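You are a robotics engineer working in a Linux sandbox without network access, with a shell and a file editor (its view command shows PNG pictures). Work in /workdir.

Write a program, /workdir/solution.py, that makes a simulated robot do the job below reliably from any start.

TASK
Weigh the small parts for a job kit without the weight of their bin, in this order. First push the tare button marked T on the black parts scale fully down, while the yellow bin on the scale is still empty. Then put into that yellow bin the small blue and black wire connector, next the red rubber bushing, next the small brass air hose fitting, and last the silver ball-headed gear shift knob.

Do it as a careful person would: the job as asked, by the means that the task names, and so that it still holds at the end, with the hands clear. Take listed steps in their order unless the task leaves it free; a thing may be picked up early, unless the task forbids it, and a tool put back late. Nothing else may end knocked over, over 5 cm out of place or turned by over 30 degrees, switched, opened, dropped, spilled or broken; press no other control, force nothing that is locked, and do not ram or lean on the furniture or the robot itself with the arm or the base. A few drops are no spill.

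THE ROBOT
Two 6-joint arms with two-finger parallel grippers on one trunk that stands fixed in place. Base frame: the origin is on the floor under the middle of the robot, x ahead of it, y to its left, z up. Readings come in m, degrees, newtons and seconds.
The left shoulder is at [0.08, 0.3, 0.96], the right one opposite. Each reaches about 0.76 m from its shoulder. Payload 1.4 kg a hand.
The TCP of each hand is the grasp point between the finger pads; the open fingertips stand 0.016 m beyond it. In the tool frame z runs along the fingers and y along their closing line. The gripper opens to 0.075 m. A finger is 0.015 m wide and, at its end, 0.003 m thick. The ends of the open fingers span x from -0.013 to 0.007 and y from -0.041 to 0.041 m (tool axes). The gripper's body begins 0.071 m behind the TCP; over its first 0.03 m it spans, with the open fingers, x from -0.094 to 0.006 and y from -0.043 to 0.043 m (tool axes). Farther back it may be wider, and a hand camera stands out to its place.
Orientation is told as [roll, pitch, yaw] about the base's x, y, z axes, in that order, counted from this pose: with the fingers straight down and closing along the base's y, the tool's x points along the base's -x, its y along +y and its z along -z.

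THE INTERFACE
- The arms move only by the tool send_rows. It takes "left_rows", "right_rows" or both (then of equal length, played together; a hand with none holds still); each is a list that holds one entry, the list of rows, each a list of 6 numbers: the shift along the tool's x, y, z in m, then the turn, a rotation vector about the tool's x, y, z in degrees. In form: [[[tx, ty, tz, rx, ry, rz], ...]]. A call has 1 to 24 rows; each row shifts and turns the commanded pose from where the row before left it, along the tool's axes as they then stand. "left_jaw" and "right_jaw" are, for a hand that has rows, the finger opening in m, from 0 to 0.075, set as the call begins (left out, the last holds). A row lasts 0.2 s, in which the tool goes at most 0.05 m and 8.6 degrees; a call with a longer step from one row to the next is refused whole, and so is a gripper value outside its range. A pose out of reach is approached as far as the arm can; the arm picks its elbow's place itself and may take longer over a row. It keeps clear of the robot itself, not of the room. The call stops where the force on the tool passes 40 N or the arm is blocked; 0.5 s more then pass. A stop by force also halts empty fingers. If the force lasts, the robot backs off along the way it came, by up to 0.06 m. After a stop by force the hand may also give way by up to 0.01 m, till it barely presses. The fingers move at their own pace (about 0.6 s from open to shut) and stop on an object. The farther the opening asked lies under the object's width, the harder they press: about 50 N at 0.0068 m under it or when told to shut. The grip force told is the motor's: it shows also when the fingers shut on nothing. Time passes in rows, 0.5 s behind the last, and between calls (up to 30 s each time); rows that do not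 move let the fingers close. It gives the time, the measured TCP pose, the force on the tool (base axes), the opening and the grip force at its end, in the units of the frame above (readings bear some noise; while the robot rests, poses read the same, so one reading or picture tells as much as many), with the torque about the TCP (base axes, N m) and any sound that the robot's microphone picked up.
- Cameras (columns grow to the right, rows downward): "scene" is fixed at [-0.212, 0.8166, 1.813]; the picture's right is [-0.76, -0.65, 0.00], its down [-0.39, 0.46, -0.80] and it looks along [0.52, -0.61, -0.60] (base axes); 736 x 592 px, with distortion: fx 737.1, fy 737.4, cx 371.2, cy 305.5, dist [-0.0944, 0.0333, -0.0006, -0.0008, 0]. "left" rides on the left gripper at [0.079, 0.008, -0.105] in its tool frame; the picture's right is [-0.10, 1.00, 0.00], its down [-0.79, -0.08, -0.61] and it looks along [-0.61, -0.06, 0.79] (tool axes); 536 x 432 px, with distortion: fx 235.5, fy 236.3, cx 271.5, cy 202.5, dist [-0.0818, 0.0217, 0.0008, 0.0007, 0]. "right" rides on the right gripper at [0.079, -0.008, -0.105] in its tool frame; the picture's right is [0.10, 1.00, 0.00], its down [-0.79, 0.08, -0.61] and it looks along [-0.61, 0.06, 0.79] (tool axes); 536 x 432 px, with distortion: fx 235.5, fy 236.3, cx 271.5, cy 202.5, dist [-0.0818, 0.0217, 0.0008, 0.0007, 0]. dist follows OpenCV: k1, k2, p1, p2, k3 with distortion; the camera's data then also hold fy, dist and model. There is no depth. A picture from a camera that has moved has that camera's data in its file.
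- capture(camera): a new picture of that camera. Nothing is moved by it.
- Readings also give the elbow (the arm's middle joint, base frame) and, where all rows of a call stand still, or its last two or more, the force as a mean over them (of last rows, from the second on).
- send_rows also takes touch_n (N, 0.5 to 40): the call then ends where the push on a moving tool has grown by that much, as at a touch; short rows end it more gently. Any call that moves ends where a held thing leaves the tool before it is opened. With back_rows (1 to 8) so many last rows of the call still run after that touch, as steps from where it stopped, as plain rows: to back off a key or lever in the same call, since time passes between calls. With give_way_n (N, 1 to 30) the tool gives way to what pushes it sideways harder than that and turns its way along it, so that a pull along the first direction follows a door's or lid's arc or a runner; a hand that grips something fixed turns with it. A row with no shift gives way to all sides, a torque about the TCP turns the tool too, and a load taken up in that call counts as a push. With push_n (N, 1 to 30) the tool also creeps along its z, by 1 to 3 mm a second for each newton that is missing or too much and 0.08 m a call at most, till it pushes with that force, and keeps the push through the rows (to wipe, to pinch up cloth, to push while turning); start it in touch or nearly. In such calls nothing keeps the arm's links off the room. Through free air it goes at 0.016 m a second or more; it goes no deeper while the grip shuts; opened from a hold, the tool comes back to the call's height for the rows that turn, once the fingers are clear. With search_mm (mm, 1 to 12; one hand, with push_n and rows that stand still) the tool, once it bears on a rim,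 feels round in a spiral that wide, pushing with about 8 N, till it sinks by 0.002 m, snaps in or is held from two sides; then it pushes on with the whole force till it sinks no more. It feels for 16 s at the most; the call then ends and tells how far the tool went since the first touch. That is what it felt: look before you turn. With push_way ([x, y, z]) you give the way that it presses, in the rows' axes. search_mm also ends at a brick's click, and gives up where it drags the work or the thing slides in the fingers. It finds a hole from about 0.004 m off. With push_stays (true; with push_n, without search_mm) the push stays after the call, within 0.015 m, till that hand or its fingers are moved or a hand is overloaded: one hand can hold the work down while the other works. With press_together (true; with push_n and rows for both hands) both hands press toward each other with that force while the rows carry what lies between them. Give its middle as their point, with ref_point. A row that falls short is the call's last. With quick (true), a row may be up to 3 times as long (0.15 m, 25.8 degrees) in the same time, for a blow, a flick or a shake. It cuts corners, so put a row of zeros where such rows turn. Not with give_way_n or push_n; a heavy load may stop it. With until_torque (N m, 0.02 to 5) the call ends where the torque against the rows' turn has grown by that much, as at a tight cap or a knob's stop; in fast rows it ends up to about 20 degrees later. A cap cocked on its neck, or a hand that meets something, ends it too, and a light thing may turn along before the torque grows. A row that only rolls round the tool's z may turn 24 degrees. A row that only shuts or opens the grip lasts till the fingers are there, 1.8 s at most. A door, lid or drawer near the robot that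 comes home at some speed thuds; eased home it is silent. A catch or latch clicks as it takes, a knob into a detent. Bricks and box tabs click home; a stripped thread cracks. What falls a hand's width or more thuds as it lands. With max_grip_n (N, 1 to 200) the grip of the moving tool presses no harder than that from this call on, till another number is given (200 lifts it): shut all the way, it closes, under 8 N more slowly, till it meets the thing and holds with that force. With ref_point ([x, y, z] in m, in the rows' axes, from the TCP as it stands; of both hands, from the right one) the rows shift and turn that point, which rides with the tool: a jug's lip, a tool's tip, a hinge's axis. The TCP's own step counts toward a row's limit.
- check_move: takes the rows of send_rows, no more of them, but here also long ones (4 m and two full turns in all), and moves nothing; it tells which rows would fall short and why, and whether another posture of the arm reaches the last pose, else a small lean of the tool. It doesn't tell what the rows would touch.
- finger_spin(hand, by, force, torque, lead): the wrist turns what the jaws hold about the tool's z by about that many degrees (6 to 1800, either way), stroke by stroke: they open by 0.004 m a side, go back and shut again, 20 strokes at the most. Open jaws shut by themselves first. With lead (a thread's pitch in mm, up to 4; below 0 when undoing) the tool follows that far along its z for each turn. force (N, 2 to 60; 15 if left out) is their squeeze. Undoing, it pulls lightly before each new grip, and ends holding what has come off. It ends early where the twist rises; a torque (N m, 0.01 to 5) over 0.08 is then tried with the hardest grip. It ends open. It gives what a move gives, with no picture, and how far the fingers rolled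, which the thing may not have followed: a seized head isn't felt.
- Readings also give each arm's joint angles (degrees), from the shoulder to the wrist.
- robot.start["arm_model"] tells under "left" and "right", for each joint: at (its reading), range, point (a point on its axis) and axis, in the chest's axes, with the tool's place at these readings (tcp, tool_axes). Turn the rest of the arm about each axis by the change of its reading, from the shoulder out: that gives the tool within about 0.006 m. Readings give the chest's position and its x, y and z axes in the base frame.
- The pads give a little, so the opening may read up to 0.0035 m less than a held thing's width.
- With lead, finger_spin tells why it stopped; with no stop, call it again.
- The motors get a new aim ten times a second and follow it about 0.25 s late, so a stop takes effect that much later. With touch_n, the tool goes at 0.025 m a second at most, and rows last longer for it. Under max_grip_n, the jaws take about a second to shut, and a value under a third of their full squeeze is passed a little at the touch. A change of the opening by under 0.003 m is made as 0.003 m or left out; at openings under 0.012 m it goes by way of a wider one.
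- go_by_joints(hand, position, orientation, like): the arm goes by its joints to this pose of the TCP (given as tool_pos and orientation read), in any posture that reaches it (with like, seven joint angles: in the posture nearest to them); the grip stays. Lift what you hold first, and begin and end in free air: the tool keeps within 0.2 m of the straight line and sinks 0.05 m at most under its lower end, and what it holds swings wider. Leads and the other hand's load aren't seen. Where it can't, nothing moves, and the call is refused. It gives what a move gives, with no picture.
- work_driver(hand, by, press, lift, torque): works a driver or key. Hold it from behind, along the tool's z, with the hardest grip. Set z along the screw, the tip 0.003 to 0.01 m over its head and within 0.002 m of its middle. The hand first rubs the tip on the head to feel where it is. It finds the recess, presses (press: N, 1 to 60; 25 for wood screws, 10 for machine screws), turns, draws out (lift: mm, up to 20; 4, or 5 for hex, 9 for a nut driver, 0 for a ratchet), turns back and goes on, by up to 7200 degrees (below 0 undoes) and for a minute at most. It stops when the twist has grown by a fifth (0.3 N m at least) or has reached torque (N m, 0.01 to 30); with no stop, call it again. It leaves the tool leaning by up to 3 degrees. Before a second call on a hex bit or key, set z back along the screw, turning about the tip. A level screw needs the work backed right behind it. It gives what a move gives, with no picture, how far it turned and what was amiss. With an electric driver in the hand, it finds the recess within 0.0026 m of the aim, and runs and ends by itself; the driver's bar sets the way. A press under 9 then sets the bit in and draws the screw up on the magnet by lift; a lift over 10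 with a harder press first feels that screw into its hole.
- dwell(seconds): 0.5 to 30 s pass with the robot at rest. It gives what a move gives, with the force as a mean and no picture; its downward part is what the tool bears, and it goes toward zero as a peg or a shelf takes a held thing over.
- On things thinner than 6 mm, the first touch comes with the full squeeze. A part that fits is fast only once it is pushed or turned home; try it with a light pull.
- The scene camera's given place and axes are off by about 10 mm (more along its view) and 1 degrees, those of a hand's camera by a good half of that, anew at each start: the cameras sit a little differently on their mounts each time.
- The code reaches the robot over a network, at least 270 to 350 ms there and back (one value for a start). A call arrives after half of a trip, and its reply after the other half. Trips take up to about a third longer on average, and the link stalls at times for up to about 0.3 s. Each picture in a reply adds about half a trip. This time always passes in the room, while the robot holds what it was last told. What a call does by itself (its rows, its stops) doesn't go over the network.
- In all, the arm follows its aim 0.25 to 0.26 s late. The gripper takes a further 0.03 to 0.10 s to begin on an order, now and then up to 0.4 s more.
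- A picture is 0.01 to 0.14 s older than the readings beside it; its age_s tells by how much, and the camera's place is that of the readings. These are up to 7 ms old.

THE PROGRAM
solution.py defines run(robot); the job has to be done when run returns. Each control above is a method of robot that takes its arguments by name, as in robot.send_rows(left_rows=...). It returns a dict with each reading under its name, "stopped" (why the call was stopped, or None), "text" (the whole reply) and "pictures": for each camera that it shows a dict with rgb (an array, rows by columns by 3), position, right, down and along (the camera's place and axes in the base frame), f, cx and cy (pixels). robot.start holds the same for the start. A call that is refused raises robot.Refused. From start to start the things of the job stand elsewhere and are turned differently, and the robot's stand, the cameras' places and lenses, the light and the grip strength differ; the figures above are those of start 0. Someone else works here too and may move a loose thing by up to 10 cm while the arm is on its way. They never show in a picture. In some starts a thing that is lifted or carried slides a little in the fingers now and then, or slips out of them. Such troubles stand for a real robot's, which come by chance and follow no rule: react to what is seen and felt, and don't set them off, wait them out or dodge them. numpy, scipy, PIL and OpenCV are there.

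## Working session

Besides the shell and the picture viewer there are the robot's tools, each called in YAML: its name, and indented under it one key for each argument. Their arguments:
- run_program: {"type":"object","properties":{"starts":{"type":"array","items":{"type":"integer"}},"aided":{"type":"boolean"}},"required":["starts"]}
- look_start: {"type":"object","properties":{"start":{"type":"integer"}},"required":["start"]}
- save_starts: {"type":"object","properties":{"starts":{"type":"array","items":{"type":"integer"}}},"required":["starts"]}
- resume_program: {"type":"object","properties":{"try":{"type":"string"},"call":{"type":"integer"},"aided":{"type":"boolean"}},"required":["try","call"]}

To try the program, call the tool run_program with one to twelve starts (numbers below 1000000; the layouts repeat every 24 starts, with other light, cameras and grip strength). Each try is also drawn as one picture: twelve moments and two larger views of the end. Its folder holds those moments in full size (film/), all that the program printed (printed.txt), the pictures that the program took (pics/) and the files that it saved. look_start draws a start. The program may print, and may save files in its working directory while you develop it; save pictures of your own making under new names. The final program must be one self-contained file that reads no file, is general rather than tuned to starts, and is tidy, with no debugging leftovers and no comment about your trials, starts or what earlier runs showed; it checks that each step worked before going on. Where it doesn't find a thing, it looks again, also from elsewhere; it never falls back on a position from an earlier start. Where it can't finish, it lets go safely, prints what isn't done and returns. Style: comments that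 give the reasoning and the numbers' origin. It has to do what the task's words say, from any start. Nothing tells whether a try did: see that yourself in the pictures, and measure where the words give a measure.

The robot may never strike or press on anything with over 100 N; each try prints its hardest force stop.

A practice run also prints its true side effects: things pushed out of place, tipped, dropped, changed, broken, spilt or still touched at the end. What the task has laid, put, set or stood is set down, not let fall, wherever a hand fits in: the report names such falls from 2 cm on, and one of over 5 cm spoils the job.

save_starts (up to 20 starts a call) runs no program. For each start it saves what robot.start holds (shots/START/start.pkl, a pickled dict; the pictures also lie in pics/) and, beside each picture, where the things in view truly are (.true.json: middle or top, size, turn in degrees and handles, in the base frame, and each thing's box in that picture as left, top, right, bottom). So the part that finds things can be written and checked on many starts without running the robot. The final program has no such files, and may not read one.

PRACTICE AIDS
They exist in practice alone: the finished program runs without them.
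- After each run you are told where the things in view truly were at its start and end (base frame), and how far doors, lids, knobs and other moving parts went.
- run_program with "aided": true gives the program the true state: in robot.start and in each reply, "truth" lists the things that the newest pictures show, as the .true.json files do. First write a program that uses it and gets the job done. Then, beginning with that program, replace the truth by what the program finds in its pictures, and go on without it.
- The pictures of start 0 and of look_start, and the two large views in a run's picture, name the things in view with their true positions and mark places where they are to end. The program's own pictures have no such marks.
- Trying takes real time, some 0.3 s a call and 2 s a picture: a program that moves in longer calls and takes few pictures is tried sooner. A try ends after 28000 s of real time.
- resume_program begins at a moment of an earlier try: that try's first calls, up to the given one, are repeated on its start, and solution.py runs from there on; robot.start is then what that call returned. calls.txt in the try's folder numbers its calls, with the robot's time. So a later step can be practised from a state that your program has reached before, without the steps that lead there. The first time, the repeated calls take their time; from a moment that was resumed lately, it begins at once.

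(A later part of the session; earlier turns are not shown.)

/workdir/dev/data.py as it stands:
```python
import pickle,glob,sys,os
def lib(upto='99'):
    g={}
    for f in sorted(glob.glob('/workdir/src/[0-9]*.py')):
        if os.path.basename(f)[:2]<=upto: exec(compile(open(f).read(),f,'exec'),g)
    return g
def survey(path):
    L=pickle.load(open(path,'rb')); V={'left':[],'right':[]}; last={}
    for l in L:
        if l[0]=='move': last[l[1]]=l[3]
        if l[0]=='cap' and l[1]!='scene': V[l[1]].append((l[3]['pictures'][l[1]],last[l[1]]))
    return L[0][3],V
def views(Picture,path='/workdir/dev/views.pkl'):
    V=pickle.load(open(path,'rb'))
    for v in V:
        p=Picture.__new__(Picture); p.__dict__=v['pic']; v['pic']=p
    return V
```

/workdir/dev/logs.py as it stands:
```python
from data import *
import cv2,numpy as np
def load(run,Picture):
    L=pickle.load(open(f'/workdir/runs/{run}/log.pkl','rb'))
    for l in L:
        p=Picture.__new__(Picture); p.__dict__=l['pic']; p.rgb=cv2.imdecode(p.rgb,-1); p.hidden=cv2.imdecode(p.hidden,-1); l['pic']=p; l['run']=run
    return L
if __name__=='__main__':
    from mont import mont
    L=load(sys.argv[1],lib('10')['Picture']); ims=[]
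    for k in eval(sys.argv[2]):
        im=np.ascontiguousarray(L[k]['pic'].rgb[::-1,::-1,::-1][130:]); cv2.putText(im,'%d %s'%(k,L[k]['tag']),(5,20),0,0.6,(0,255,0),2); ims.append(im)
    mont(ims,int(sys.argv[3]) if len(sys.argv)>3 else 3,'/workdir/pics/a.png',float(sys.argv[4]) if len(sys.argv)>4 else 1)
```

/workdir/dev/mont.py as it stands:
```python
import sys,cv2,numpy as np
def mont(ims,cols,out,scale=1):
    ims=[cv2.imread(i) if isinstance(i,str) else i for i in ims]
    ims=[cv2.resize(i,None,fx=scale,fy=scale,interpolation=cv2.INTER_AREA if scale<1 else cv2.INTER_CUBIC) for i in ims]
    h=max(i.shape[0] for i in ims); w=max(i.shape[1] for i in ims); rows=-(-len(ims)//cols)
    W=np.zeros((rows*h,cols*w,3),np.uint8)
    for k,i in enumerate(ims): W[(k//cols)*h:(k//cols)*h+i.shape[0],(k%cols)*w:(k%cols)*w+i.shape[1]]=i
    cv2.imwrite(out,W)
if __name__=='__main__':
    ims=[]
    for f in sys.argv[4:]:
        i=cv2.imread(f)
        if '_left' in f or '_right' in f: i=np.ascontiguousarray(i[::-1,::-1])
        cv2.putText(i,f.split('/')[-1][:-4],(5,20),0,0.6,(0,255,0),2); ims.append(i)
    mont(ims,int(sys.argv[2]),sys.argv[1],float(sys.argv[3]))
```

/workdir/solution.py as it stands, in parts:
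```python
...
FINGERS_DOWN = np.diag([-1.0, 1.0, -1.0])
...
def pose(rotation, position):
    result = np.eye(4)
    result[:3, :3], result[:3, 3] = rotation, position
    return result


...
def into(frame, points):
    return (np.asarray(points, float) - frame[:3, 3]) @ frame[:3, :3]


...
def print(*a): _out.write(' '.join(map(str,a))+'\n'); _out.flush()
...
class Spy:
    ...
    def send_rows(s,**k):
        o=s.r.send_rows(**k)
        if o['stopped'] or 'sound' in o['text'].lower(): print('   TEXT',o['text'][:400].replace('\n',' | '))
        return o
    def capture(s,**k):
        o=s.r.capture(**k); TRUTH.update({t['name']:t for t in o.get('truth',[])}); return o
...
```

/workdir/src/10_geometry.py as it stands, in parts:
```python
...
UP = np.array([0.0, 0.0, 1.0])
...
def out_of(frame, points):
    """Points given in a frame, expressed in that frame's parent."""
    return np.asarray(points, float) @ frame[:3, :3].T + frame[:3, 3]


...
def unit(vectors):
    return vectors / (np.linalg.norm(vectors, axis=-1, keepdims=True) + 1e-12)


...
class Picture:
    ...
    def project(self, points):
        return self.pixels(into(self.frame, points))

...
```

run_program:
  starts: [1,2,5,7,10,12,13,15]
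  aided: true

```text
start 1: the program ran to its end; ended at 245 s after 127 calls; force stops 0; side effects: none; picture: runs/008_start1/film.png
truly, at the start (base frame, m): parts scale tare button middle [0.544, -0.065, 0.949], slid to -0.0 (shut 0.0, open 0.002); wire connector middle [0.561, -0.149, 0.947], turned -93.0 degrees; parts bin middle [0.648, -0.01, 0.986], turned 180.0 degrees; sway bar bushing middle [0.598, -0.217, 0.943], turned 153.0 degrees; air fitting middle [0.68, 0.138, 0.949], turned -171.0 degrees; shift knob middle [0.545, 0.164, 0.947], turned 78.0 degrees; wheel cleaner bottle middle [0.627, 0.463, 1.042], turned -120.0 degrees; onboard air compressor middle [0.72, -0.362, 0.984], turned -170.0 degrees; parts scale middle [0.63, -0.01, 0.939], turned -90.0 degrees; race number card middle [0.703, -0.042, 0.93], its own corners [[0.589, -0.094, 0.931], [0.785, -0.136, 0.93], [0.816, 0.01, 0.93], [0.621, 0.053, 0.93]], 100% lying open; sunglasses middle [0.795, -0.21, 0.95], turned -180.0 degrees; shop vacuum switch middle [0.632, -0.025, 0.677], turned to -0.0 degrees (shut 0.0, open 50.0); vacuum floor nozzle middle [0.744, 0.168, 0.673], turned -90.0 degrees; bench vise screw handle middle [0.461, 0.72, 0.94], turned to -0.0 degrees (shut -1800.0, open 3600.0)
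truly, at the end (base frame, m): parts scale tare button middle [0.544, -0.065, 0.949], slid to -0.0 (shut 0.0, open 0.002); parts bin middle [0.646, -0.012, 0.985], turned -178.0 degrees; sway bar bushing middle [0.665, 0.011, 0.964], turned -175.0 degrees; air fitting middle [0.67, 0.056, 0.97], turned 151.0 degrees; shift knob middle [0.624, 0.03, 0.965], turned 106.0 degrees; onboard air compressor middle [0.72, -0.362, 0.984], turned -170.0 degrees; parts scale middle [0.63, -0.01, 0.939], turned -90.0 degrees; wheel cleaner bottle middle [0.627, 0.463, 1.042], turned -120.0 degrees; race number card middle [0.703, -0.042, 0.93], its own corners [[0.589, -0.094, 0.931], [0.785, -0.136, 0.93], [0.816, 0.01, 0.93], [0.621, 0.053, 0.93]], 100% lying open; sunglasses middle [0.795, -0.21, 0.95], turned -180.0 degrees
truly, parts that move: parts scale tare button slides from 0 (shut) to 2 (open) mm: -0 at the start, -0 to 2 on the way, -0 at the end; shop vacuum switch turns from 0 (shut) to 50 (open) degrees: -0 at the start, -0 to -0 on the way, -0 at the end; bench vise screw handle turns from -1800 (shut) to 3600 (open) degrees: -0 at the start, -0 to -0 on the way, -0 at the end; bench grinder switch turns from 0 (shut) to 50 (open) degrees: -0 at the start, -0 to -0 on the way, -0 at the end; bench grinder stone turns from 0 (shut) to 360 (open) degrees: 0 at the start, 0 to 0 on the way, 0 at the end; bench grinder wire wheel turns from 0 (shut) to 360 (open) degrees: 0 at the start, 0 to 0 on the way, 0 at the end

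start 2: the program ran to its end; ended at 266 s after 136 calls; force stops 0; side effects: wire connector was let fall 2 cm into its place; sway bar bushing was let fall 3 cm into its place; picture: runs/008_start2/film.png
truly, at the start (base frame, m): parts scale tare button middle [0.544, -0.015, 0.949], slid to -0.0 (shut 0.0, open 0.002); wire connector middle [0.599, -0.203, 0.947], turned 169.0 degrees; parts bin middle [0.648, 0.04, 0.986], turned 180.0 degrees; sway bar bushing middle [0.562, -0.117, 0.943], turned -106.0 degrees; air fitting middle [0.63, 0.209, 0.949], turned 134.0 degrees; shift knob middle [0.558, 0.198, 0.947], turned 69.0 degrees; onboard air compressor middle [0.72, -0.312, 0.984], turned -170.0 degrees; wheel cleaner bottle middle [0.627, 0.513, 1.042], turned -120.0 degrees; parts scale middle [0.63, 0.04, 0.939], turned -90.0 degrees; vacuum floor nozzle middle [0.744, 0.218, 0.673], turned -90.0 degrees; shop vacuum switch middle [0.632, 0.025, 0.677], turned to -0.0 degrees (shut 0.0, open 50.0); bench grinder switch middle [0.809, 0.315, 0.961], turned to -0.0 degrees (shut 0.0, open 50.0); race number card middle [0.703, 0.008, 0.93], its own corners [[0.589, -0.044, 0.931], [0.785, -0.086, 0.93], [0.816, 0.06, 0.93], [0.621, 0.102, 0.93]], 100% lying open; sunglasses middle [0.795, -0.16, 0.95], turned -180.0 degrees
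truly, at the end (base frame, m): parts scale tare button middle [0.544, -0.015, 0.949], slid to -0.0 (shut 0.0, open 0.002); wire connector middle [0.654, 0.005, 0.968], turned 134.0 degrees; parts bin middle [0.648, 0.04, 0.985], turned -180.0 degrees; sway bar bushing middle [0.663, 0.037, 0.964], turned -104.0 degrees; air fitting middle [0.676, 0.075, 0.97], turned 131.0 degrees; shift knob middle [0.649, 0.081, 0.968], turned 59.0 degrees; onboard air compressor middle [0.72, -0.312, 0.984], turned -170.0 degrees; parts scale middle [0.63, 0.04, 0.939], turned -90.0 degrees; race number card middle [0.703, 0.008, 0.93], its own corners [[0.589, -0.044, 0.931], [0.785, -0.086, 0.93], [0.816, 0.06, 0.93], [0.621, 0.102, 0.93]], 100% lying open; wheel cleaner bottle middle [0.627, 0.513, 1.042], turned -120.0 degrees; sunglasses middle [0.795, -0.16, 0.95], turned -180.0 degrees
truly, parts that move: parts scale tare button slides from 0 (shut) to 2 (open) mm: -0 at the start, -0 to 2 on the way, -0 at the end; shop vacuum switch turns from 0 (shut) to 50 (open) degrees: -0 at the start, -0 to -0 on the way, -0 at the end; bench grinder switch turns from 0 (shut) to 50 (open) degrees: -0 at the start, -0 to -0 on the way, -0 at the end; bench grinder stone turns from 0 (shut) to 360 (open) degrees: 0 at the start, 0 to 0 on the way, 0 at the end; bench grinder wire wheel turns from 0 (shut) to 360 (open) degrees: 0 at the start, 0 to 0 on the way, 0 at the end

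start 5: the program ran to its end; ended at 224 s after 116 calls; force stops 0; side effects: none; picture: runs/008_start5/film.png
truly, at the start (base frame, m): parts scale tare button middle [0.544, -0.115, 0.949], slid to -0.0 (shut 0.0, open 0.002); wire connector middle [0.541, -0.208, 0.947], turned -35.0 degrees; parts bin middle [0.648, -0.06, 0.986], turned 180.0 degrees; sway bar bushing middle [0.646, -0.275, 0.943], turned 42.0 degrees; air fitting middle [0.587, 0.184, 0.949], turned -125.0 degrees; shift knob middle [0.701, 0.081, 0.947], turned 43.0 degrees; wheel cleaner bottle middle [0.627, 0.413, 1.042], turned -120.0 degrees; parts scale middle [0.63, -0.06, 0.939], turned -90.0 degrees; onboard air compressor middle [0.72, -0.412, 0.984], turned -170.0 degrees; race number card middle [0.703, -0.092, 0.93], its own corners [[0.589, -0.144, 0.931], [0.785, -0.186, 0.93], [0.816, -0.04, 0.93], [0.621, 0.003, 0.93]], 100% lying open; shop vacuum switch middle [0.632, -0.075, 0.677], turned to -0.0 degrees (shut 0.0, open 50.0); sunglasses middle [0.795, -0.26, 0.95], turned -180.0 degrees; bench grinder switch middle [0.809, 0.215, 0.961], turned to -0.0 degrees (shut 0.0, open 50.0); vacuum floor nozzle middle [0.744, 0.118, 0.673], turned -90.0 degrees
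truly, at the end (base frame, m): parts scale tare button middle [0.544, -0.115, 0.949], slid to -0.0 (shut 0.0, open 0.002); wire connector middle [0.646, -0.106, 0.968], turned 3.0 degrees; parts bin middle [0.648, -0.06, 0.985], turned 180.0 degrees; sway bar bushing middle [0.666, -0.028, 0.964], turned 74.0 degrees; air fitting middle [0.667, 0.0, 0.97], turned 174.0 degrees; shift knob middle [0.641, -0.038, 0.968], turned 98.0 degrees; onboard air compressor middle [0.72, -0.412, 0.984], turned -170.0 degrees; wheel cleaner bottle middle [0.627, 0.413, 1.042], turned -120.0 degrees; parts scale middle [0.63, -0.06, 0.939], turned -90.0 degrees; race number card middle [0.703, -0.092, 0.93], its own corners [[0.589, -0.144, 0.931], [0.785, -0.186, 0.93], [0.816, -0.04, 0.93], [0.621, 0.003, 0.93]], 100% lying open; sunglasses middle [0.795, -0.26, 0.95], turned -180.0 degrees; bench grinder switch middle [0.809, 0.215, 0.961], turned to -0.0 degrees (shut 0.0, open 50.0)
truly, parts that move: parts scale tare button slides from 0 (shut) to 2 (open) mm: -0 at the start, -0 to 2 on the way, -0 at the end; shop vacuum switch turns from 0 (shut) to 50 (open) degrees: -0 at the start, -0 to -0 on the way, -0 at the end; bench grinder switch turns from 0 (shut) to 50 (open) degrees: -0 at the start, -0 to -0 on the way, -0 at the end; bench vise jaw slides from 0 (shut) to 90 (open) mm: 30 at the start, 30 to 30 on the way, 30 at the end; bench vise screw handle turns from -1800 (shut) to 3600 (open) degrees: -0 at the start, -0 to -0 on the way, -0 at the end; bench grinder stone turns from 0 (shut) to 360 (open) degrees: 0 at the start, 0 to 0 on the way, 0 at the end; bench grinder wire wheel turns from 0 (shut) to 360 (open) degrees: 0 at the start, 0 to 0 on the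 way, 0 at the end

start 7: the program crashed; ended at 217 s after 105 calls; force stops 0; side effects: shift knob was dropped, not set down; shift knob was let fall 7 cm into its place; picture: runs/008_start7/film.png
truly, at the start (base frame, m): parts scale tare button middle [0.494, -0.115, 0.949], slid to -0.0 (shut 0.0, open 0.002); wire connector middle [0.531, -0.265, 0.947], turned 78.0 degrees; parts bin middle [0.598, -0.06, 0.986], turned 180.0 degrees; sway bar bushing middle [0.591, -0.216, 0.943], turned 101.0 degrees; air fitting middle [0.634, 0.228, 0.949], turned 17.0 degrees; shift knob middle [0.627, 0.091, 0.947], turned 26.0 degrees; wheel cleaner bottle middle [0.577, 0.413, 1.042], turned -120.0 degrees; parts scale middle [0.58, -0.06, 0.939], turned -90.0 degrees; onboard air compressor middle [0.67, -0.412, 0.984], turned -170.0 degrees; bench vise screw handle middle [0.411, 0.67, 0.94], turned to -0.0 degrees (shut -1800.0, open 3600.0); race number card middle [0.653, -0.092, 0.93], its own corners [[0.539, -0.144, 0.931], [0.735, -0.186, 0.93], [0.766, -0.04, 0.93], [0.571, 0.003, 0.93]], 100% lying open; shop vacuum switch middle [0.582, -0.075, 0.677], turned to -0.0 degrees (shut 0.0, open 50.0); bench vise jaw middle [0.5, 0.67, 1.014], slid to 0.03 (shut 0.0, open 0.09); sunglasses middle [0.745, -0.26, 0.95], turned -180.0 degrees
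truly, at the end (base frame, m): parts scale tare button middle [0.494, -0.115, 0.949], slid to -0.0 (shut 0.0, open 0.002); parts bin middle [0.598, -0.073, 0.986], turned -178.0 degrees; sway bar bushing middle [0.609, -0.058, 0.965], turned 98.0 degrees; air fitting middle [0.624, -0.029, 0.97], turned -77.0 degrees; shift knob middle [0.617, 0.056, 0.943], turned 50.0 degrees; wheel cleaner bottle middle [0.577, 0.413, 1.042], turned -120.0 degrees; onboard air compressor middle [0.67, -0.412, 0.984], turned -170.0 degrees; parts scale middle [0.58, -0.06, 0.939], turned -90.0 degrees; race number card middle [0.653, -0.092, 0.93], its own corners [[0.539, -0.144, 0.931], [0.735, -0.186, 0.93], [0.766, -0.04, 0.93], [0.571, 0.003, 0.93]], 100% lying open; sunglasses middle [0.745, -0.26, 0.95], turned -180.0 degrees; bench grinder switch middle [0.759, 0.215, 0.961], turned to -0.0 degrees (shut 0.0, open 50.0)
truly, parts that move: parts scale tare button slides from 0 (shut) to 2 (open) mm: -0 at the start, -0 to 2 on the way, -0 at the end; bench vise screw handle turns from -1800 (shut) to 3600 (open) degrees: -0 at the start, -0 to -0 on the way, -0 at the end; shop vacuum switch turns from 0 (shut) to 50 (open) degrees: -0 at the start, -0 to -0 on the way, -0 at the end; bench vise jaw slides from 0 (shut) to 90 (open) mm: 30 at the start, 30 to 30 on the way, 30 at the end; bench grinder switch turns from 0 (shut) to 50 (open) degrees: -0 at the start, -0 to -0 on the way, -0 at the end; bench grinder wire wheel turns from 0 (shut) to 360 (open) degrees: 0 at the start, 0 to 0 on the way, 0 at the end; bench grinder stone turns from 0 (shut) to 360 (open) degrees: 0 at the start, 0 to 0 on the way, 0 at the end
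Traceback (most recent call last):
  File "solution.py", line 1062, in run
    try: job(Spy(robot))
         ~~~^^^^^^^^^^^^
  File "solution.py", line 1035, in job
    g=plan_transfer(h,k,F,others,free); print(k.name,'grasp %.1f w%d'%(g.price,g.width*1000),desc(h,g.tool),'cpu %.0f'%(time.process_time()-t0),'clock',h.reply['clock'])
                                                                       ^^^^^^^
AttributeError: 'NoneType' object has no attribute 'price'

start 10: the program ran to its end; ended at 217 s after 116 calls; force stops 0; side effects: none; picture: runs/008_start10/film.png
truly, at the start (base frame, m): parts scale tare button middle [0.544, -0.115, 0.949], slid to -0.0 (shut 0.0, open 0.002); wire connector middle [0.657, -0.291, 0.947], turned 126.0 degrees; parts bin middle [0.648, -0.06, 0.986], turned 180.0 degrees; sway bar bushing middle [0.56, -0.222, 0.943], turned 43.0 degrees; air fitting middle [0.519, 0.211, 0.949], turned 146.0 degrees; shift knob middle [0.54, 0.081, 0.947], turned 152.0 degrees; wheel cleaner bottle middle [0.627, 0.413, 1.042], turned -120.0 degrees; parts scale middle [0.63, -0.06, 0.939], turned -90.0 degrees; onboard air compressor middle [0.72, -0.412, 0.984], turned -170.0 degrees; race number card middle [0.703, -0.092, 0.93], its own corners [[0.589, -0.144, 0.931], [0.785, -0.186, 0.93], [0.816, -0.04, 0.93], [0.621, 0.002, 0.93]], 100% lying open; bench vise screw handle middle [0.461, 0.67, 0.94], turned to -0.0 degrees (shut -1800.0, open 3600.0); shop vacuum switch middle [0.632, -0.075, 0.677], turned to -0.0 degrees (shut 0.0, open 50.0); sunglasses middle [0.795, -0.26, 0.95], turned -180.0 degrees; bench vise jaw middle [0.55, 0.67, 1.014], slid to 0.03 (shut 0.0, open 0.09); bench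 grinder switch middle [0.809, 0.215, 0.961], turned to -0.0 degrees (shut 0.0, open 50.0); vacuum floor nozzle middle [0.744, 0.118, 0.673], turned -90.0 degrees
truly, at the end (base frame, m): parts scale tare button middle [0.544, -0.115, 0.949], slid to -0.0 (shut 0.0, open 0.002); wire connector middle [0.668, -0.11, 0.968], turned 117.0 degrees; parts bin middle [0.649, -0.06, 0.985], turned -180.0 degrees; sway bar bushing middle [0.663, -0.042, 0.964], turned 59.0 degrees; air fitting middle [0.684, 0.017, 0.97], turned 174.0 degrees; shift knob middle [0.657, -0.009, 0.965], turned -174.0 degrees; onboard air compressor middle [0.72, -0.412, 0.984], turned -170.0 degrees; wheel cleaner bottle middle [0.627, 0.413, 1.042], turned -120.0 degrees; parts scale middle [0.63, -0.06, 0.939], turned -90.0 degrees; race number card middle [0.703, -0.092, 0.93], its own corners [[0.589, -0.144, 0.931], [0.785, -0.186, 0.93], [0.816, -0.04, 0.93], [0.621, 0.002, 0.93]], 100% lying open; sunglasses middle [0.795, -0.26, 0.95], turned -180.0 degrees; bench grinder switch middle [0.809, 0.215, 0.961], turned to -0.0 degrees (shut 0.0, open 50.0)
truly, parts that move: parts scale tare button slides from 0 (shut) to 2 (open) mm: -0 at the start, -0 to 2 on the way, -0 at the end; bench vise screw handle turns from -1800 (shut) to 3600 (open) degrees: -0 at the start, -0 to -0 on the way, -0 at the end; shop vacuum switch turns from 0 (shut) to 50 (open) degrees: -0 at the start, -0 to -0 on the way, -0 at the end; bench vise jaw slides from 0 (shut) to 90 (open) mm: 30 at the start, 30 to 30 on the way, 30 at the end; bench grinder switch turns from 0 (shut) to 50 (open) degrees: -0 at the start, -0 to -0 on the way, -0 at the end; bench grinder stone turns from 0 (shut) to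 360 (open) degrees: 0 at the start, 0 to 0 on the way, 0 at the end; bench grinder wire wheel turns from 0 (shut) to 360 (open) degrees: 0 at the start, 0 to 0 on the way, 0 at the end

start 12: the program ran to its end; ended at 234 s after 115 calls; force stops 0; side effects: none; picture: runs/008_start12/film.png
truly, at the start (base frame, m): parts scale tare button middle [0.494, -0.115, 0.949], slid to -0.0 (shut 0.0, open 0.002); wire connector middle [0.497, -0.275, 0.947], turned -147.0 degrees; parts bin middle [0.598, -0.06, 0.986], turned 180.0 degrees; sway bar bushing middle [0.615, -0.271, 0.943], turned 118.0 degrees; air fitting middle [0.616, 0.131, 0.949], turned 89.0 degrees; shift knob middle [0.632, 0.069, 0.947], turned -166.0 degrees; wheel cleaner bottle middle [0.577, 0.413, 1.042], turned -120.0 degrees; parts scale middle [0.58, -0.06, 0.939], turned -90.0 degrees; onboard air compressor middle [0.67, -0.412, 0.984], turned -170.0 degrees; race number card middle [0.653, -0.092, 0.93], its own corners [[0.539, -0.144, 0.931], [0.735, -0.186, 0.93], [0.766, -0.04, 0.93], [0.571, 0.003, 0.93]], 100% lying open; shop vacuum switch middle [0.582, -0.075, 0.677], turned to -0.0 degrees (shut 0.0, open 50.0); sunglasses middle [0.745, -0.26, 0.95], turned -180.0 degrees
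truly, at the end (base frame, m): parts scale tare button middle [0.494, -0.115, 0.949], slid to -0.0 (shut 0.0, open 0.002); wire connector middle [0.615, -0.098, 0.968], turned -51.0 degrees; parts bin middle [0.598, -0.06, 0.985], turned 180.0 degrees; sway bar bushing middle [0.616, -0.06, 0.97], turned 148.0 degrees; air fitting middle [0.631, -0.029, 0.97], turned 119.0 degrees; shift knob middle [0.596, -0.003, 0.965], turned 125.0 degrees; onboard air compressor middle [0.67, -0.412, 0.984], turned -170.0 degrees; wheel cleaner bottle middle [0.577, 0.413, 1.042], turned -120.0 degrees; parts scale middle [0.58, -0.06, 0.939], turned -90.0 degrees; race number card middle [0.653, -0.092, 0.93], its own corners [[0.539, -0.144, 0.931], [0.735, -0.186, 0.93], [0.766, -0.04, 0.93], [0.571, 0.003, 0.93]], 100% lying open; sunglasses middle [0.745, -0.26, 0.95], turned -180.0 degrees; bench grinder switch middle [0.759, 0.215, 0.961], turned to -0.0 degrees (shut 0.0, open 50.0)
truly, parts that move: parts scale tare button slides from 0 (shut) to 2 (open) mm: -0 at the start, -0 to 2 on the way, -0 at the end; shop vacuum switch turns from 0 (shut) to 50 (open) degrees: -0 at the start, -0 to -0 on the way, -0 at the end; bench grinder switch turns from 0 (shut) to 50 (open) degrees: -0 at the start, -0 to -0 on the way, -0 at the end; bench grinder wire wheel turns from 0 (shut) to 360 (open) degrees: 0 at the start, 0 to 0 on the way, 0 at the end; bench vise jaw slides from 0 (shut) to 90 (open) mm: 30 at the start, 30 to 30 on the way, 30 at the end; bench vise screw handle turns from -1800 (shut) to 3600 (open) degrees: -0 at the start, -0 to -0 on the way, -0 at the end; bench grinder stone turns from 0 (shut) to 360 (open) degrees: 0 at the start, 0 to 0 on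 the way, 0 at the end

start 13: the program ran to its end; ended at 227 s after 117 calls; force stops 0; side effects: none; picture: runs/008_start13/film.png
truly, at the start (base frame, m): parts scale tare button middle [0.494, -0.015, 0.949], slid to -0.0 (shut 0.0, open 0.002); wire connector middle [0.586, -0.102, 0.947], turned 12.0 degrees; parts bin middle [0.598, 0.04, 0.986], turned 180.0 degrees; sway bar bushing middle [0.562, -0.175, 0.943], turned -119.0 degrees; air fitting middle [0.479, 0.372, 0.949], turned -74.0 degrees; shift knob middle [0.6, 0.218, 0.947], turned 64.0 degrees; onboard air compressor middle [0.67, -0.312, 0.984], turned -170.0 degrees; wheel cleaner bottle middle [0.577, 0.513, 1.042], turned -120.0 degrees; parts scale middle [0.58, 0.04, 0.939], turned -90.0 degrees; shop vacuum switch middle [0.582, 0.025, 0.677], turned to -0.0 degrees (shut 0.0, open 50.0); vacuum floor nozzle middle [0.694, 0.218, 0.673], turned -90.0 degrees
truly, at the end (base frame, m): parts scale tare button middle [0.494, -0.015, 0.949], slid to -0.0 (shut 0.0, open 0.002); wire connector middle [0.607, 0.027, 0.968], turned 12.0 degrees; parts bin middle [0.598, 0.04, 0.985], turned 180.0 degrees; sway bar bushing middle [0.611, 0.08, 0.964], turned -98.0 degrees; air fitting middle [0.62, -0.02, 0.97], turned -76.0 degrees; shift knob middle [0.584, 0.034, 0.976], turned 106.0 degrees; onboard air compressor middle [0.67, -0.312, 0.984], turned -170.0 degrees; parts scale middle [0.58, 0.04, 0.939], turned -90.0 degrees; race number card middle [0.653, 0.008, 0.93], its own corners [[0.539, -0.044, 0.931], [0.735, -0.086, 0.93], [0.766, 0.06, 0.93], [0.571, 0.103, 0.93]], 100% lying open; sunglasses middle [0.745, -0.16, 0.95], turned -180.0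 degrees; wheel cleaner bottle middle [0.577, 0.513, 1.042], turned -120.0 degrees; bench grinder switch middle [0.759, 0.315, 0.961], turned to -0.0 degrees (shut 0.0, open 50.0); compressor bracket middle [0.689, -0.594, 0.974], turned -165.0 degrees
truly, parts that move: parts scale tare button slides from 0 (shut) to 2 (open) mm: -0 at the start, -0 to 2 on the way, -0 at the end; shop vacuum switch turns from 0 (shut) to 50 (open) degrees: -0 at the start, -0 to -0 on the way, -0 at the end; bench grinder switch turns from 0 (shut) to 50 (open) degrees: -0 at the start, -0 to -0 on the way, -0 at the end; bench grinder stone turns from 0 (shut) to 360 (open) degrees: 0 at the start, 0 to 0 on the way, 0 at the end; bench grinder wire wheel turns from 0 (shut) to 360 (open) degrees: 0 at the start, 0 to 0 on the way, 0 at the end; bench vise jaw slides from 0 (shut) to 90 (open) mm: 30 at the start, 30 to 30 on the way, 30 at the end; bench vise screw handle turns from -1800 (shut) to 3600 (open) degrees: -0 at the start, -0 to -0 on the way, -0 at the end

start 15: the program ran to its end; ended at 234 s after 115 calls; force stops 0; side effects: none; picture: runs/008_start15/film.png
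truly, at the start (base frame, m): parts scale tare button middle [0.494, -0.015, 0.949], slid to -0.0 (shut 0.0, open 0.002); wire connector middle [0.539, -0.183, 0.947], turned 71.0 degrees; parts bin middle [0.598, 0.04, 0.986], turned 180.0 degrees; sway bar bushing middle [0.595, -0.151, 0.943], turned -117.0 degrees; air fitting middle [0.532, 0.365, 0.949], turned -108.0 degrees; shift knob middle [0.498, 0.194, 0.947], turned -173.0 degrees; onboard air compressor middle [0.67, -0.312, 0.984], turned -170.0 degrees; wheel cleaner bottle middle [0.577, 0.513, 1.042], turned -120.0 degrees; parts scale middle [0.58, 0.04, 0.939], turned -90.0 degrees; shop vacuum switch middle [0.582, 0.025, 0.677], turned to -0.0 degrees (shut 0.0, open 50.0); vacuum floor nozzle middle [0.694, 0.218, 0.673], turned -90.0 degrees
truly, at the end (base frame, m): parts scale tare button middle [0.494, -0.015, 0.949], slid to -0.0 (shut 0.0, open 0.002); wire connector middle [0.593, 0.018, 0.968], turned -34.0 degrees; parts bin middle [0.598, 0.04, 0.985], turned 180.0 degrees; sway bar bushing middle [0.613, 0.064, 0.964], turned -113.0 degrees; air fitting middle [0.62, 0.098, 0.97], turned -110.0 degrees; shift knob middle [0.585, 0.078, 0.968], turned -120.0 degrees; onboard air compressor middle [0.67, -0.312, 0.984], turned -170.0 degrees; parts scale middle [0.58, 0.04, 0.939], turned -90.0 degrees; race number card middle [0.653, 0.008, 0.93], its own corners [[0.539, -0.044, 0.931], [0.735, -0.086, 0.93], [0.766, 0.06, 0.93], [0.571, 0.102, 0.93]], 100% lying open; sunglasses middle [0.745, -0.16, 0.95], turned -180.0 degrees; wheel cleaner bottle middle [0.577, 0.513, 1.042], turned -120.0 degrees; bench grinder switch middle [0.759, 0.315, 0.961], turned to -0.0 degrees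 (shut 0.0, open 50.0); compressor bracket middle [0.689, -0.594, 0.974], turned -165.0 degrees
truly, parts that move: parts scale tare button slides from 0 (shut) to 2 (open) mm: -0 at the start, -0 to 2 on the way, -0 at the end; shop vacuum switch turns from 0 (shut) to 50 (open) degrees: -0 at the start, -0 to -0 on the way, -0 at the end; bench grinder switch turns from 0 (shut) to 50 (open) degrees: -0 at the start, -0 to -0 on the way, -0 at the end; bench grinder stone turns from 0 (shut) to 360 (open) degrees: 0 at the start, 0 to 0 on the way, 0 at the end; bench grinder wire wheel turns from 0 (shut) to 360 (open) degrees: 0 at the start, 0 to 0 on the way, 0 at the end; bench vise jaw slides from 0 (shut) to 90 (open) mm: 30 at the start, 30 to 30 on the way, 30 at the end
```

```bash
cd /workdir
grep -h -A4 "TEXT\|INTERRUPTED" runs/008_*/out.txt | grep -v "look\|lower" | cut -c1-420; echo; tail -22 runs/008_start7/out.txt | cut -c1-150 | head -17; for s in 1 2 5 7 10 12 13 15; do echo "== $s"; grep -h "grasp\|release\|before" runs/008_start$s/out.txt | sed 's/cpu.*//; s/ bin .*//' | paste - - - | tr -s ' \t' | cut -c1-190; done
```

```text
   TEXT clock: 60.9 | left_tool_pos: [0.418, 0.2991, 1.1316] | left_orientation: [0.3, -33.0, 0.0] | left_ft_force: [-1.2, -0.6, -1.4] | left_wrist_torque: [0.02, -0.03, 0.03] | left_width: 0.075 | left_finger_force: 0.1 | left_joint angles: [0.3, 6.7, 0.0, 64.7, 75.5, 90.4, 0.3] | left_elbow: [0.1111, 0.3001, 1.2219] | right_tool_pos: [0.5653, -0.1539, 1.0741] | right_orientation: [30.0, -5.8, -68.5] | right_ft_forc
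INTERRUPTED stopped in row 5 (right hand): the held thing left the tool; the commanded pose is now the measured one
   now [0.591, -0.171, 0.947] 0
wire connector grasp 6.2 w8 h-4 t18 r90 room12 cpu 3 clock 65.6
--
   TEXT clock: 197.1 | left_tool_pos: [0.5681, 0.1679, 1.0237] | left_orientation: [5.2, -43.3, -47.3] | left_ft_force: [-6.4, 2.2, -3.9] | left_wrist_torque: [0.01, -0.02, -0.06] | left_width: 0.0 | left_finger_force: 28.9 | left_joint angles: [10.6, 30.5, 0.0, 63.3, 46.6, 70.3, -27.5] | left_elbow: [0.2111, 0.2718, 1.188] | right_tool_pos: [0.4222, -0.3007, 1.1292] | right_orientation: [-0.5, -32.8, 0.4] | right_ft
INTERRUPTED stopped in row 5 (left hand): the held thing left the tool; the commanded pose is now the measured one
   now [0.57, 0.185, 0.947] 0
shift knob grasp 0.7 w32 h-45 t26 r5 room19 cpu 5 clock 201.0
--
INTERRUPTED moved [62.1, 29.4, 0.0] at 0.06
   now [0.636, 0.213, 0.947] 0
shift knob grasp 1.4 w32 h8 t38 r14 room20 cpu 4 clock 214.5
--
   TEXT clock: 212.2 | left_tool_pos: [0.5928, 0.0487, 1.044] | left_orientation: [-23.0, -53.7, -6.5] | left_ft_force: [-0.9, -0.5, 0.4] | left_wrist_torque: [0.04, 0.04, -0.03] | left_width: 0.0 | left_finger_force: 0.1 | left_joint angles: [21.6, 33.3, 0.0, 63.4, 26.9, 79.4, 9.0] | left_elbow: [0.213, 0.2391, 1.181] | right_tool_pos: [0.4222, -0.2976, 1.1272] | right_orientation: [-0.2, -32.8, 0.4] | right_ft_forc
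INTERRUPTED stopped in row 5 (left hand): the held thing left the tool; the commanded pose is now the measured one
   now [0.617, 0.056, 0.943] 97

   lower 0.017 err [-1.6, 1.0, -4.1] [0.3 0.7 0. ] lag [0.5, 3.3, -9.6] [0.4 0.9 0.3]
   lower 0.0 err [-0.3, -1.1, 4.5] [-0.3 -0.5 -0.2] lag [0.3, 2.2, -5.1] [0.  0.4 0.1]
   view h-32 t61 r75 room15 [-66.1, 175.2, 260.0] cpu 1
   look 22 inspect air fitting 136
   before [20.0, 41.0, 25.0] after [28.0, 39.0, 22.0] tilt 0 bin [0.0, 0.0, 37.0] -180.0
shift knob grasp 1.5 w32 h-26 t53 r9 room48 cpu 4 clock 186.5
   hover 0.073
   lower 0.06 err [0.7, -1.0, -2.9] [0.3 0.1 0.1] lag [-0.9, 1.2, 2.4] [-0.4  0.1  0.3]
   look 23 hover shift knob 133
   lower 0.025 err [1.7, 0.6, -8.3] [0.6 0.6 0. ] lag [0.9, 1.8, -5.9] [0.2 0.7 0.3]
   look 24 hover shift knob 124
   lower 0.008 err [-0.0, -1.0, 0.1] [-0.  -0.2 -0.1] lag [0.8, 0.8, -5.8] [0.2 0.5 0.2]
   lower 0 err [0.0, -0.0, 0.1] [ 0.  -0.1  0. ] lag [0.9, 0.8, -5.7] [0.2 0.4 0.2]
   width 0.0329 26.3
   look 25 lifted shift knob 94
   width 0.0329 in hand [-5.4, 16.6, 20.1] exp [-4.4, 17.2, 18.5]
   release 5.0 fall 20 h-43 t49 r-45 room20 [-7.6, 60.2, 38.4]
== 1
wire connector grasp 3.4 w8 h12 t11 r88 room8 	 release 5.9 fall 20 h13 t56 r9 room7 [5.9, -19.8, 35.6]	wire connector grasp 6.2 w8 h-4 t18 r90 room12 
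 release 4.1 fall 20 h13 t56 r8 room19 [0.5, -45.5, 35.1]	 before [3.0, -43.0, 37.0] after [23.0, -55.0, 13.0] tilt 90	rubber bushing grasp 1.4 w33 h-8 t36 r-3 room31 
 release 8.8 fall 26 h37 t60 r20 room6 [14.4, 12.8, 43.2]	 before [15.0, 13.0, 39.0] after [19.0, 22.0, 17.0] tilt 0	air fitting grasp 1.2 w11 h-27 t53 r2 room23 
 release 4.2 fall 9 h-43 t52 r31 room5 [21.7, 61.4, 24.9]	 before [18.0, 61.0, 24.0] after [21.0, 66.0, 22.0] tilt 0	shift knob grasp 0.5 w32 h-41 t24 r12 room21 
 release 4.3 fall 20 h-31 t57 r-27 room17 [-11.6, 44.9, 38.6]	 before [-17.0, 44.0, 38.0] after [-24.0, 40.0, 17.0] tilt 76	
== 2
wire connector grasp 2.4 w8 h26 t43 r1 room57 	 release 9.1 fall 28 h29 t51 r23 room4 [8.8, -34.8, 43.2]	 before [6.0, -39.0, 47.0] after [11.0, -23.0, 20.0] tilt 0
rubber bushing grasp 1.5 w33 h19 t43 r0 room58 	 release 6.8 fall 23 h29 t59 r11 room5 [15.2, 1.3, 40.0]	 before [12.0, 0.0, 50.0] after [15.0, -3.0, 17.0] tilt 0
air fitting grasp 1.0 w11 h-1 t38 r-2 room24 	 release 3.8 fall 10 h-11 t51 r-25 room14 [23.1, 43.7, 25.9]	 before [23.0, 42.0, 29.0] after [28.0, 35.0, 22.0] tilt 0
shift knob grasp 0.9 w32 h-52 t35 r4 room40 	 release 3.3 fall 15 h-23 t47 r-37 room14 [-15.7, 55.1, 33.0]	shift knob grasp 0.7 w32 h-45 t26 r5 room19 
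shift knob grasp 1.4 w32 h8 t38 r14 room20 	 release 4.8 fall 20 h-35 t47 r-49 room9 [-1.7, 52.7, 38.2]	 before [0.0, 54.0, 42.0] after [1.0, 41.0, 20.0] tilt 0
== 5
wire connector grasp 1.9 w8 h-13 t39 r-2 room55 	 release 3.3 fall 10 h-1 t49 r-3 room7 [-4.0, -37.4, 25.2]	 before [-5.0, -48.0, 26.0] after [-2.0, -46.0, 20.0] tilt 0
rubber bushing grasp 1.5 w33 h-13 t39 r-2 room22 	 release 3.7 fall 9 h36 t53 r23 room10 [14.7, 21.5, 25.6]	 before [17.0, 24.0, 27.0] after [18.0, 32.0, 17.0] tilt 0
air fitting grasp 1.3 w11 h-11 t56 r0 room72 	 release 5.4 fall 16 h-54 t59 r24 room7 [12.7, 60.3, 31.9]	 before [11.0, 58.0, 35.0] after [19.0, 60.0, 22.0] tilt 0
shift knob grasp 2.6 w32 h-34 t58 r16 room28 	 release 5.4 fall 24 h-29 t55 r-58 room20 [-13.7, 55.7, 42.3]	 before [-12.0, 55.0, 42.0] after [-7.0, 22.0, 20.0] tilt 0
== 7
wire connector grasp 1.9 w8 h29 t30 r-7 room43 	 release 1.5 fall 11 h-1 t41 r8 room18 [-2.0, -53.7, 26.5]	 before [-9.0, -55.0, 28.0] after [-9.0, -51.0, 20.0] tilt 0
rubber bushing grasp 0.6 w33 h8 t35 r-1 room44 	 release 2.3 fall 7 h24 t40 r22 room16 [13.0, 6.2, 24.1]	 before [11.0, 7.0, 27.0] after [12.0, 12.0, 17.0] tilt 0
air fitting grasp 0.9 w11 h-5 t42 r1 room26 	 release 3.7 fall 10 h-57 t54 r25 room16 [19.5, 48.4, 25.3]	 before [20.0, 41.0, 25.0] after [28.0, 39.0, 22.0] tilt 0
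shift knob grasp 1.5 w32 h-26 t53 r9 room48 	 release 5.0 fall 20 h-43 t49 r-45 room20 [-7.6, 60.2, 38.4]	
== 10
wire connector grasp 2.2 w8 h14 t37 r-3 room18 	 release 2.5 fall 9 h7 t46 r8 room5 [11.8, -48.5, 24.4]	 before [15.0, -48.0, 28.0] after [17.0, -45.0, 20.0] tilt 0
rubber bushing grasp 1.4 w33 h5 t40 r3 room61 	 release 3.7 fall 13 h31 t54 r21 room13 [14.9, 11.3, 30.5]	 before [12.0, 13.0, 24.0] after [16.0, 18.0, 17.0] tilt 0
air fitting grasp 1.5 w11 h-17 t36 r0 room56 	 release 4.4 fall 12 h-53 t60 r18 room10 [16.0, 56.5, 27.5]	 before [15.0, 61.0, 24.0] after [26.0, 64.0, 22.0] tilt 0
shift knob grasp 0.4 w32 h-21 t29 r1 room22 	 release 4.9 fall 21 h-17 t64 r-14 room22 [5.6, 45.6, 39.3]	 before [5.0, 43.0, 38.0] after [9.0, 51.0, 17.0] tilt 76
== 12
wire connector grasp 1.5 w8 h-6 t18 r4 room25 	 release 4.4 fall 17 h23 t35 r-73 room9 [7.4, -40.2, 32.6]	 before [1.0, -40.0, 36.0] after [16.0, -35.0, 20.0] tilt 0
rubber bushing grasp 0.8 w33 h-5 t39 r-1 room31 	 release 3.1 fall 10 h23 t43 r10 room5 [13.4, -1.5, 27.1]	 before [16.0, 0.0, 31.0] after [15.0, 4.0, 22.0] tilt 22
air fitting grasp 0.9 w11 h-18 t39 r1 room26 	 release 3.1 fall 12 h-21 t52 r-20 room18 [22.9, 42.4, 27.7]	 before [22.0, 41.0, 29.0] after [25.0, 34.0, 22.0] tilt 0
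shift knob grasp 1.2 w32 h-22 t48 r2 room17 	 release 5.0 fall 17 h-82 t72 r14 room23 [-11.2, 50.7, 35.5]	 before [-8.0, 49.0, 39.0] after [-2.0, 57.0, 17.0] tilt 76
== 13
wire connector grasp 1.7 w8 h19 t38 r0 room21 	 release 4.4 fall 11 h19 t51 r11 room6 [3.1, -12.3, 26.4]	 before [7.0, -16.0, 25.0] after [9.0, -13.0, 20.0] tilt 0
rubber bushing grasp 1.3 w33 h5 t38 r0 room51 	 release 4.8 fall 10 h43 t55 r24 room6 [13.8, 32.4, 26.5]	 before [12.0, 33.0, 24.0] after [13.0, 40.0, 17.0] tilt 0
air fitting grasp 0.9 w11 h7 t37 r3 room58 	 release 2.5 fall 9 h-38 t50 r-27 room12 [14.0, -50.4, 24.8]	 before [20.0, -53.0, 26.0] after [22.0, -60.0, 22.0] tilt 0
shift knob grasp 1.1 w32 h-49 t34 r12 room22 	 release 4.3 fall 15 h-38 t45 r-27 room13 [-9.5, -1.9, 33.2]	 before [-12.0, -2.0, 35.0] after [-14.0, -6.0, 28.0] tilt 17
== 15
wire connector grasp 1.7 w8 h30 t27 r-7 room32 	 release 3.4 fall 15 h7 t52 r11 room12 [1.3, -41.9, 30.9]	 before [-11.0, -22.0, 27.0] after [-5.0, -22.0, 20.0] tilt 0
rubber bushing grasp 1.3 w33 h15 t36 r0 room29 	 release 4.3 fall 11 h31 t52 r23 room5 [14.7, 11.9, 28.4]	 before [13.0, 14.0, 30.0] after [15.0, 24.0, 17.0] tilt 0
air fitting grasp 1.1 w11 h-5 t32 r2 room49 	 release 2.7 fall 9 h2 t45 r4 room24 [22.0, 54.7, 24.4]	 before [13.0, 56.0, 31.0] after [21.0, 58.0, 22.0] tilt 0
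shift knob grasp 0.9 w32 h-23 t13 r21 room20 	 release 3.2 fall 6 h4 t33 r-5 room7 [-19.3, 37.2, 24.5]	 before [-21.0, 38.0, 24.0] after [-13.0, 38.0, 20.0] tilt 0
```

```bash
cd /workdir && ls runs/008_start7 runs/008_start7/film; tail -12 runs/008_start7/calls.txt | cut -c1-260; grep -B7 TEXT runs/008_start1/out.txt | cut -c1-120 | head -8;  grep -B4 TEXT runs/008_start2/out.txt | cut -c1-120 | head -5; grep -n -B2 -A1 "left the tool" runs/008_start[12]/calls.txt | cut -c1-260; cd dev; python logs.py 008_start7 "[24,25,26,27]" 4 0.8
```

```text
runs/008_start7:
calls.txt
film
film.png
log.pkl
out.txt
pics
printed.txt
solution.py

runs/008_start7/film:
00_0s.png
01_12s.png
02_29s.png
03_57s.png
04_70s.png
05_83s.png
06_98s.png
07_122s.png
08_135s.png
09_162s.png
10_195s.png
11_217s.png
94 198.3 s send_rows
95 198.6 s capture
96 200.3 s send_rows
97 201.4 s send_rows
98 203.5 s send_rows
99 205.0 s send_rows
100 205.3 s capture
101 209.8 s send_rows
102 212.2 s send_rows
103 212.6 s capture
104 215.8 s send_rows
105 216.2 s capture
   look 9 hover wire connector 43
   lower 0.008 err [-0.2, -0.1, -3.2] [-0.3  0.2  0.3] lag [0.3, -0.6, -6.6] [-0.1  0.8  0.1]
   lower 0 err [-0.8, -0.0, 0.6] [-0.1 -0.1 -0. ] lag [-0.5, -0.6, -6.0] [-0.3  0.7  0.1]
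   width 0.0192 27.3
   look 10 lifted wire connector 39
   width 0.0191 in hand [20.7, -0.0, 7.6] exp [15.0, 3.2, 8.5]
   release 5.9 fall 20 h13 t56 r9 room7 [5.9, -19.8, 35.6]
   TEXT clock: 60.9 | left_tool_pos: [0.418, 0.2991, 1.1316] | left_orientation: [0.3, -33.0, 0.0] | left_ft_force: [-1.
   width 0.0329 27.2
   look 25 lifted shift knob 25
   width 0.0329 in hand [10.1, 16.3, 1.7] exp [10.2, 15.7, 1.1]
   release 3.3 fall 15 h-23 t47 r-37 room14 [-15.7, 55.1, 33.0]
   TEXT clock: 197.1 | left_tool_pos: [0.5681, 0.1679, 1.0237] | left_orientation: [5.2, -43.3, -47.3] | left_ft_force: 
```

View /workdir/pics/a.png

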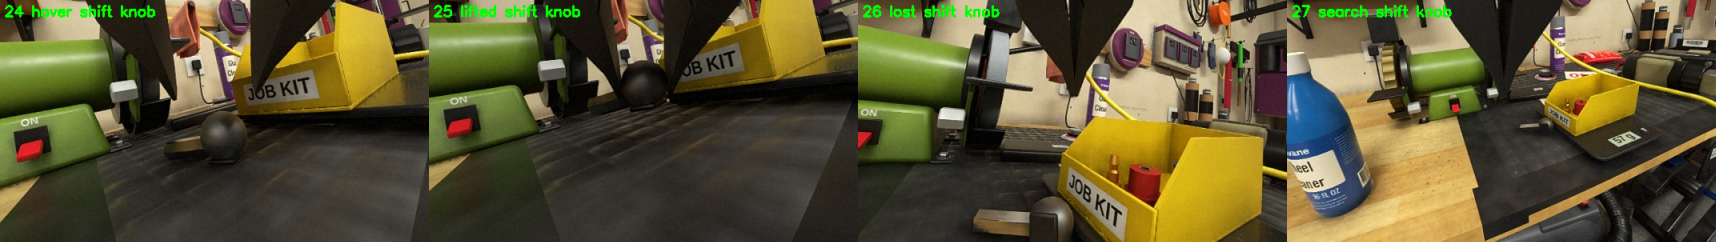

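```bash
cd /workdir && cat > dev/e4.py <<'EOF'
def run(robot):
    def rd(r): return pose(Rotation.from_euler('xyz',r['left_orientation'],degrees=True).as_matrix()@FINGERS_DOWN,r['left_tool_pos'])
    def show(r,tag):
        T={t['name']:t for t in robot.capture(camera='left')['truth']}.get('shift knob'); R=rd(r)
        print(tag,r['clock'],r['stopped'],r['left_tool_pos'],r['left_width'],r['left_finger_force'],T and ((into(R,T['centre'])*1000).round(),T['tilt']))
        return R
    R=show(robot.dwell(seconds=0.5),'start'); R=show(robot.dwell(seconds=5),'dwell')
    for i in range(9):
        r=robot.send_rows(left_rows=[[[*map(float,R[:3,:3].T@[0,-0.008,0.003]),0,0,-3]]]); R=show(r,i)
        if r['stopped']: break
EOF
cat src/[01]*.py dev/e4.py > solution.py
```

```text
(no output)
```

resume_program:
  try: "008_start7"
  call: 101
  aided: true

```text
start 7: the program ran to its end; ended at 224 s after 10 calls; force stops 0; side effects: shift knob was let fall 3 cm into its place; picture: runs/009_start7/film.png
truly, at the start (base frame, m): parts scale tare button middle [0.494, -0.115, 0.949], slid to -0.0 (shut 0.0, open 0.002); wire connector middle [0.531, -0.265, 0.947], turned 78.0 degrees; parts bin middle [0.598, -0.06, 0.986], turned 180.0 degrees; sway bar bushing middle [0.591, -0.216, 0.943], turned 101.0 degrees; air fitting middle [0.634, 0.228, 0.949], turned 17.0 degrees; shift knob middle [0.627, 0.091, 0.947], turned 26.0 degrees; wheel cleaner bottle middle [0.577, 0.413, 1.042], turned -120.0 degrees; parts scale middle [0.58, -0.06, 0.939], turned -90.0 degrees; onboard air compressor middle [0.67, -0.412, 0.984], turned -170.0 degrees; bench vise screw handle middle [0.411, 0.67, 0.94], turned to -0.0 degrees (shut -1800.0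, open 3600.0); race number card middle [0.653, -0.092, 0.93], its own corners [[0.539, -0.144, 0.931], [0.735, -0.186, 0.93], [0.766, -0.04, 0.93], [0.571, 0.003, 0.93]], 100% lying open; shop vacuum switch middle [0.582, -0.075, 0.677], turned to -0.0 degrees (shut 0.0, open 50.0); bench vise jaw middle [0.5, 0.67, 1.014], slid to 0.03 (shut 0.0, open 0.09); sunglasses middle [0.745, -0.26, 0.95], turned -180.0 degrees
truly, at the end (base frame, m): parts scale tare button middle [0.494, -0.115, 0.949], slid to -0.0 (shut 0.0, open 0.002); wire connector middle [0.59, -0.112, 0.968], turned 40.0 degrees; parts bin middle [0.598, -0.06, 0.985], turned -180.0 degrees; sway bar bushing middle [0.61, -0.048, 0.964], turned 97.0 degrees; air fitting middle [0.626, -0.021, 0.97], turned -78.0 degrees; shift knob middle [0.571, 0.054, 0.964], turned 43.0 degrees; parts scale middle [0.58, -0.06, 0.939], turned -90.0 degrees; race number card middle [0.653, -0.092, 0.93], its own corners [[0.539, -0.144, 0.931], [0.735, -0.186, 0.93], [0.766, -0.04, 0.93], [0.571, 0.003, 0.93]], 100% lying open; bench grinder switch middle [0.759, 0.215, 0.961], turned to -0.0 degrees (shut 0.0, open 50.0); code reader middle [0.804, -0.026, 0.94], turned -100.0 degrees; bench grinder stone middle [0.845, 0.08, 1.045], turned to 0.0 degrees (shut 0.0, open 360.0); onboard air compressor middle [0.67, -0.412, 0.984], turned -170.0 degrees; microfiber rag middle [0.882, -0.065, 1.134], its own corners [[0.929, -0.057, 1.085], [0.834, -0.06, 1.089], [0.84, -0.068, 1.077], [0.933, -0.066, 1.08]], 15% lying open; wheel cleaner bottle middle [0.577, 0.413, 1.042], turned -120.0 degrees; sunglasses middle [0.745, -0.26, 0.95], turned -180.0 degrees; bench grinder wire wheel middle [0.845, 0.35, 1.045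], turned to 0.0 degrees (shut 0.0, open 360.0)
truly, parts that move: parts scale tare button slides from 0 (shut) to 2 (open) mm: -0 at the start, -0 to 2 on the way, -0 at the end; bench vise screw handle turns from -1800 (shut) to 3600 (open) degrees: -0 at the start, -0 to -0 on the way, -0 at the end; shop vacuum switch turns from 0 (shut) to 50 (open) degrees: -0 at the start, -0 to -0 on the way, -0 at the end; bench vise jaw slides from 0 (shut) to 90 (open) mm: 30 at the start, 30 to 30 on the way, 30 at the end; bench grinder switch turns from 0 (shut) to 50 (open) degrees: -0 at the start, -0 to -0 on the way, -0 at the end; bench grinder wire wheel turns from 0 (shut) to 360 (open) degrees: 0 at the start, 0 to 0 on the way, 0 at the end; bench grinder stone turns from 0 (shut) to 360 (open) degrees: 0 at the start, 0 to 0 on the way, 0 at the end
start 211.2 None [0.6055, 0.0911, 0.9913] 0.0329 26.9 (array([-11.,  13.,  11.]), 3)
dwell 217.6 None [0.6055, 0.0911, 0.9919] 0.0329 27.0 (array([-12.,  13.,  11.]), 3)
0 219.3 None [0.6054, 0.087, 0.9985] 0.0329 26.6 (array([-12.,  14.,  11.]), 4)
1 221.0 None [0.6044, 0.077, 1.0096] 0.034 0.1 (array([ 48., -39.,   8.]), 63)
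2 222.8 stopped in row 1 (left hand): the held thing left the tool; the commanded pose is now the measured one [0.6068, 0.0752, 1.0149] 0.0 0.0 (array([ 53., -37.,   9.]), 61)
```

```bash
cd /workdir
cd dev && cat > g5.py <<'EOF'
from logs import *; globals().update(lib('40'))
from mont import mont
ims=[]
for r in sorted(glob.glob('../runs/008_*')):
    for l in load(r.split('/')[-1],Picture):
        if l['tag'] in('inspect rubber bushing','inspect air fitting','inspect shift knob'):
            pic=l['pic']; o=out_of(l['bin'],[0,0,0.02]); d=unit(o-pic.frame[:3,3]); ex=unit(np.cross(d,UP)); ey=np.cross(d,ex); xs=np.arange(-.13,.13,0.001)
            ims.append(cv2.remap(pic.rgb[:,:,::-1].copy(),pic.project(o+xs[None,:,None]*ex+xs[20:-20,None,None]*ey).astype(np.float32),None,cv2.INTER_LINEAR))
mont(ims,6,'../pics/a.png')
EOF
python g5.py
```

```text
(no output)
```

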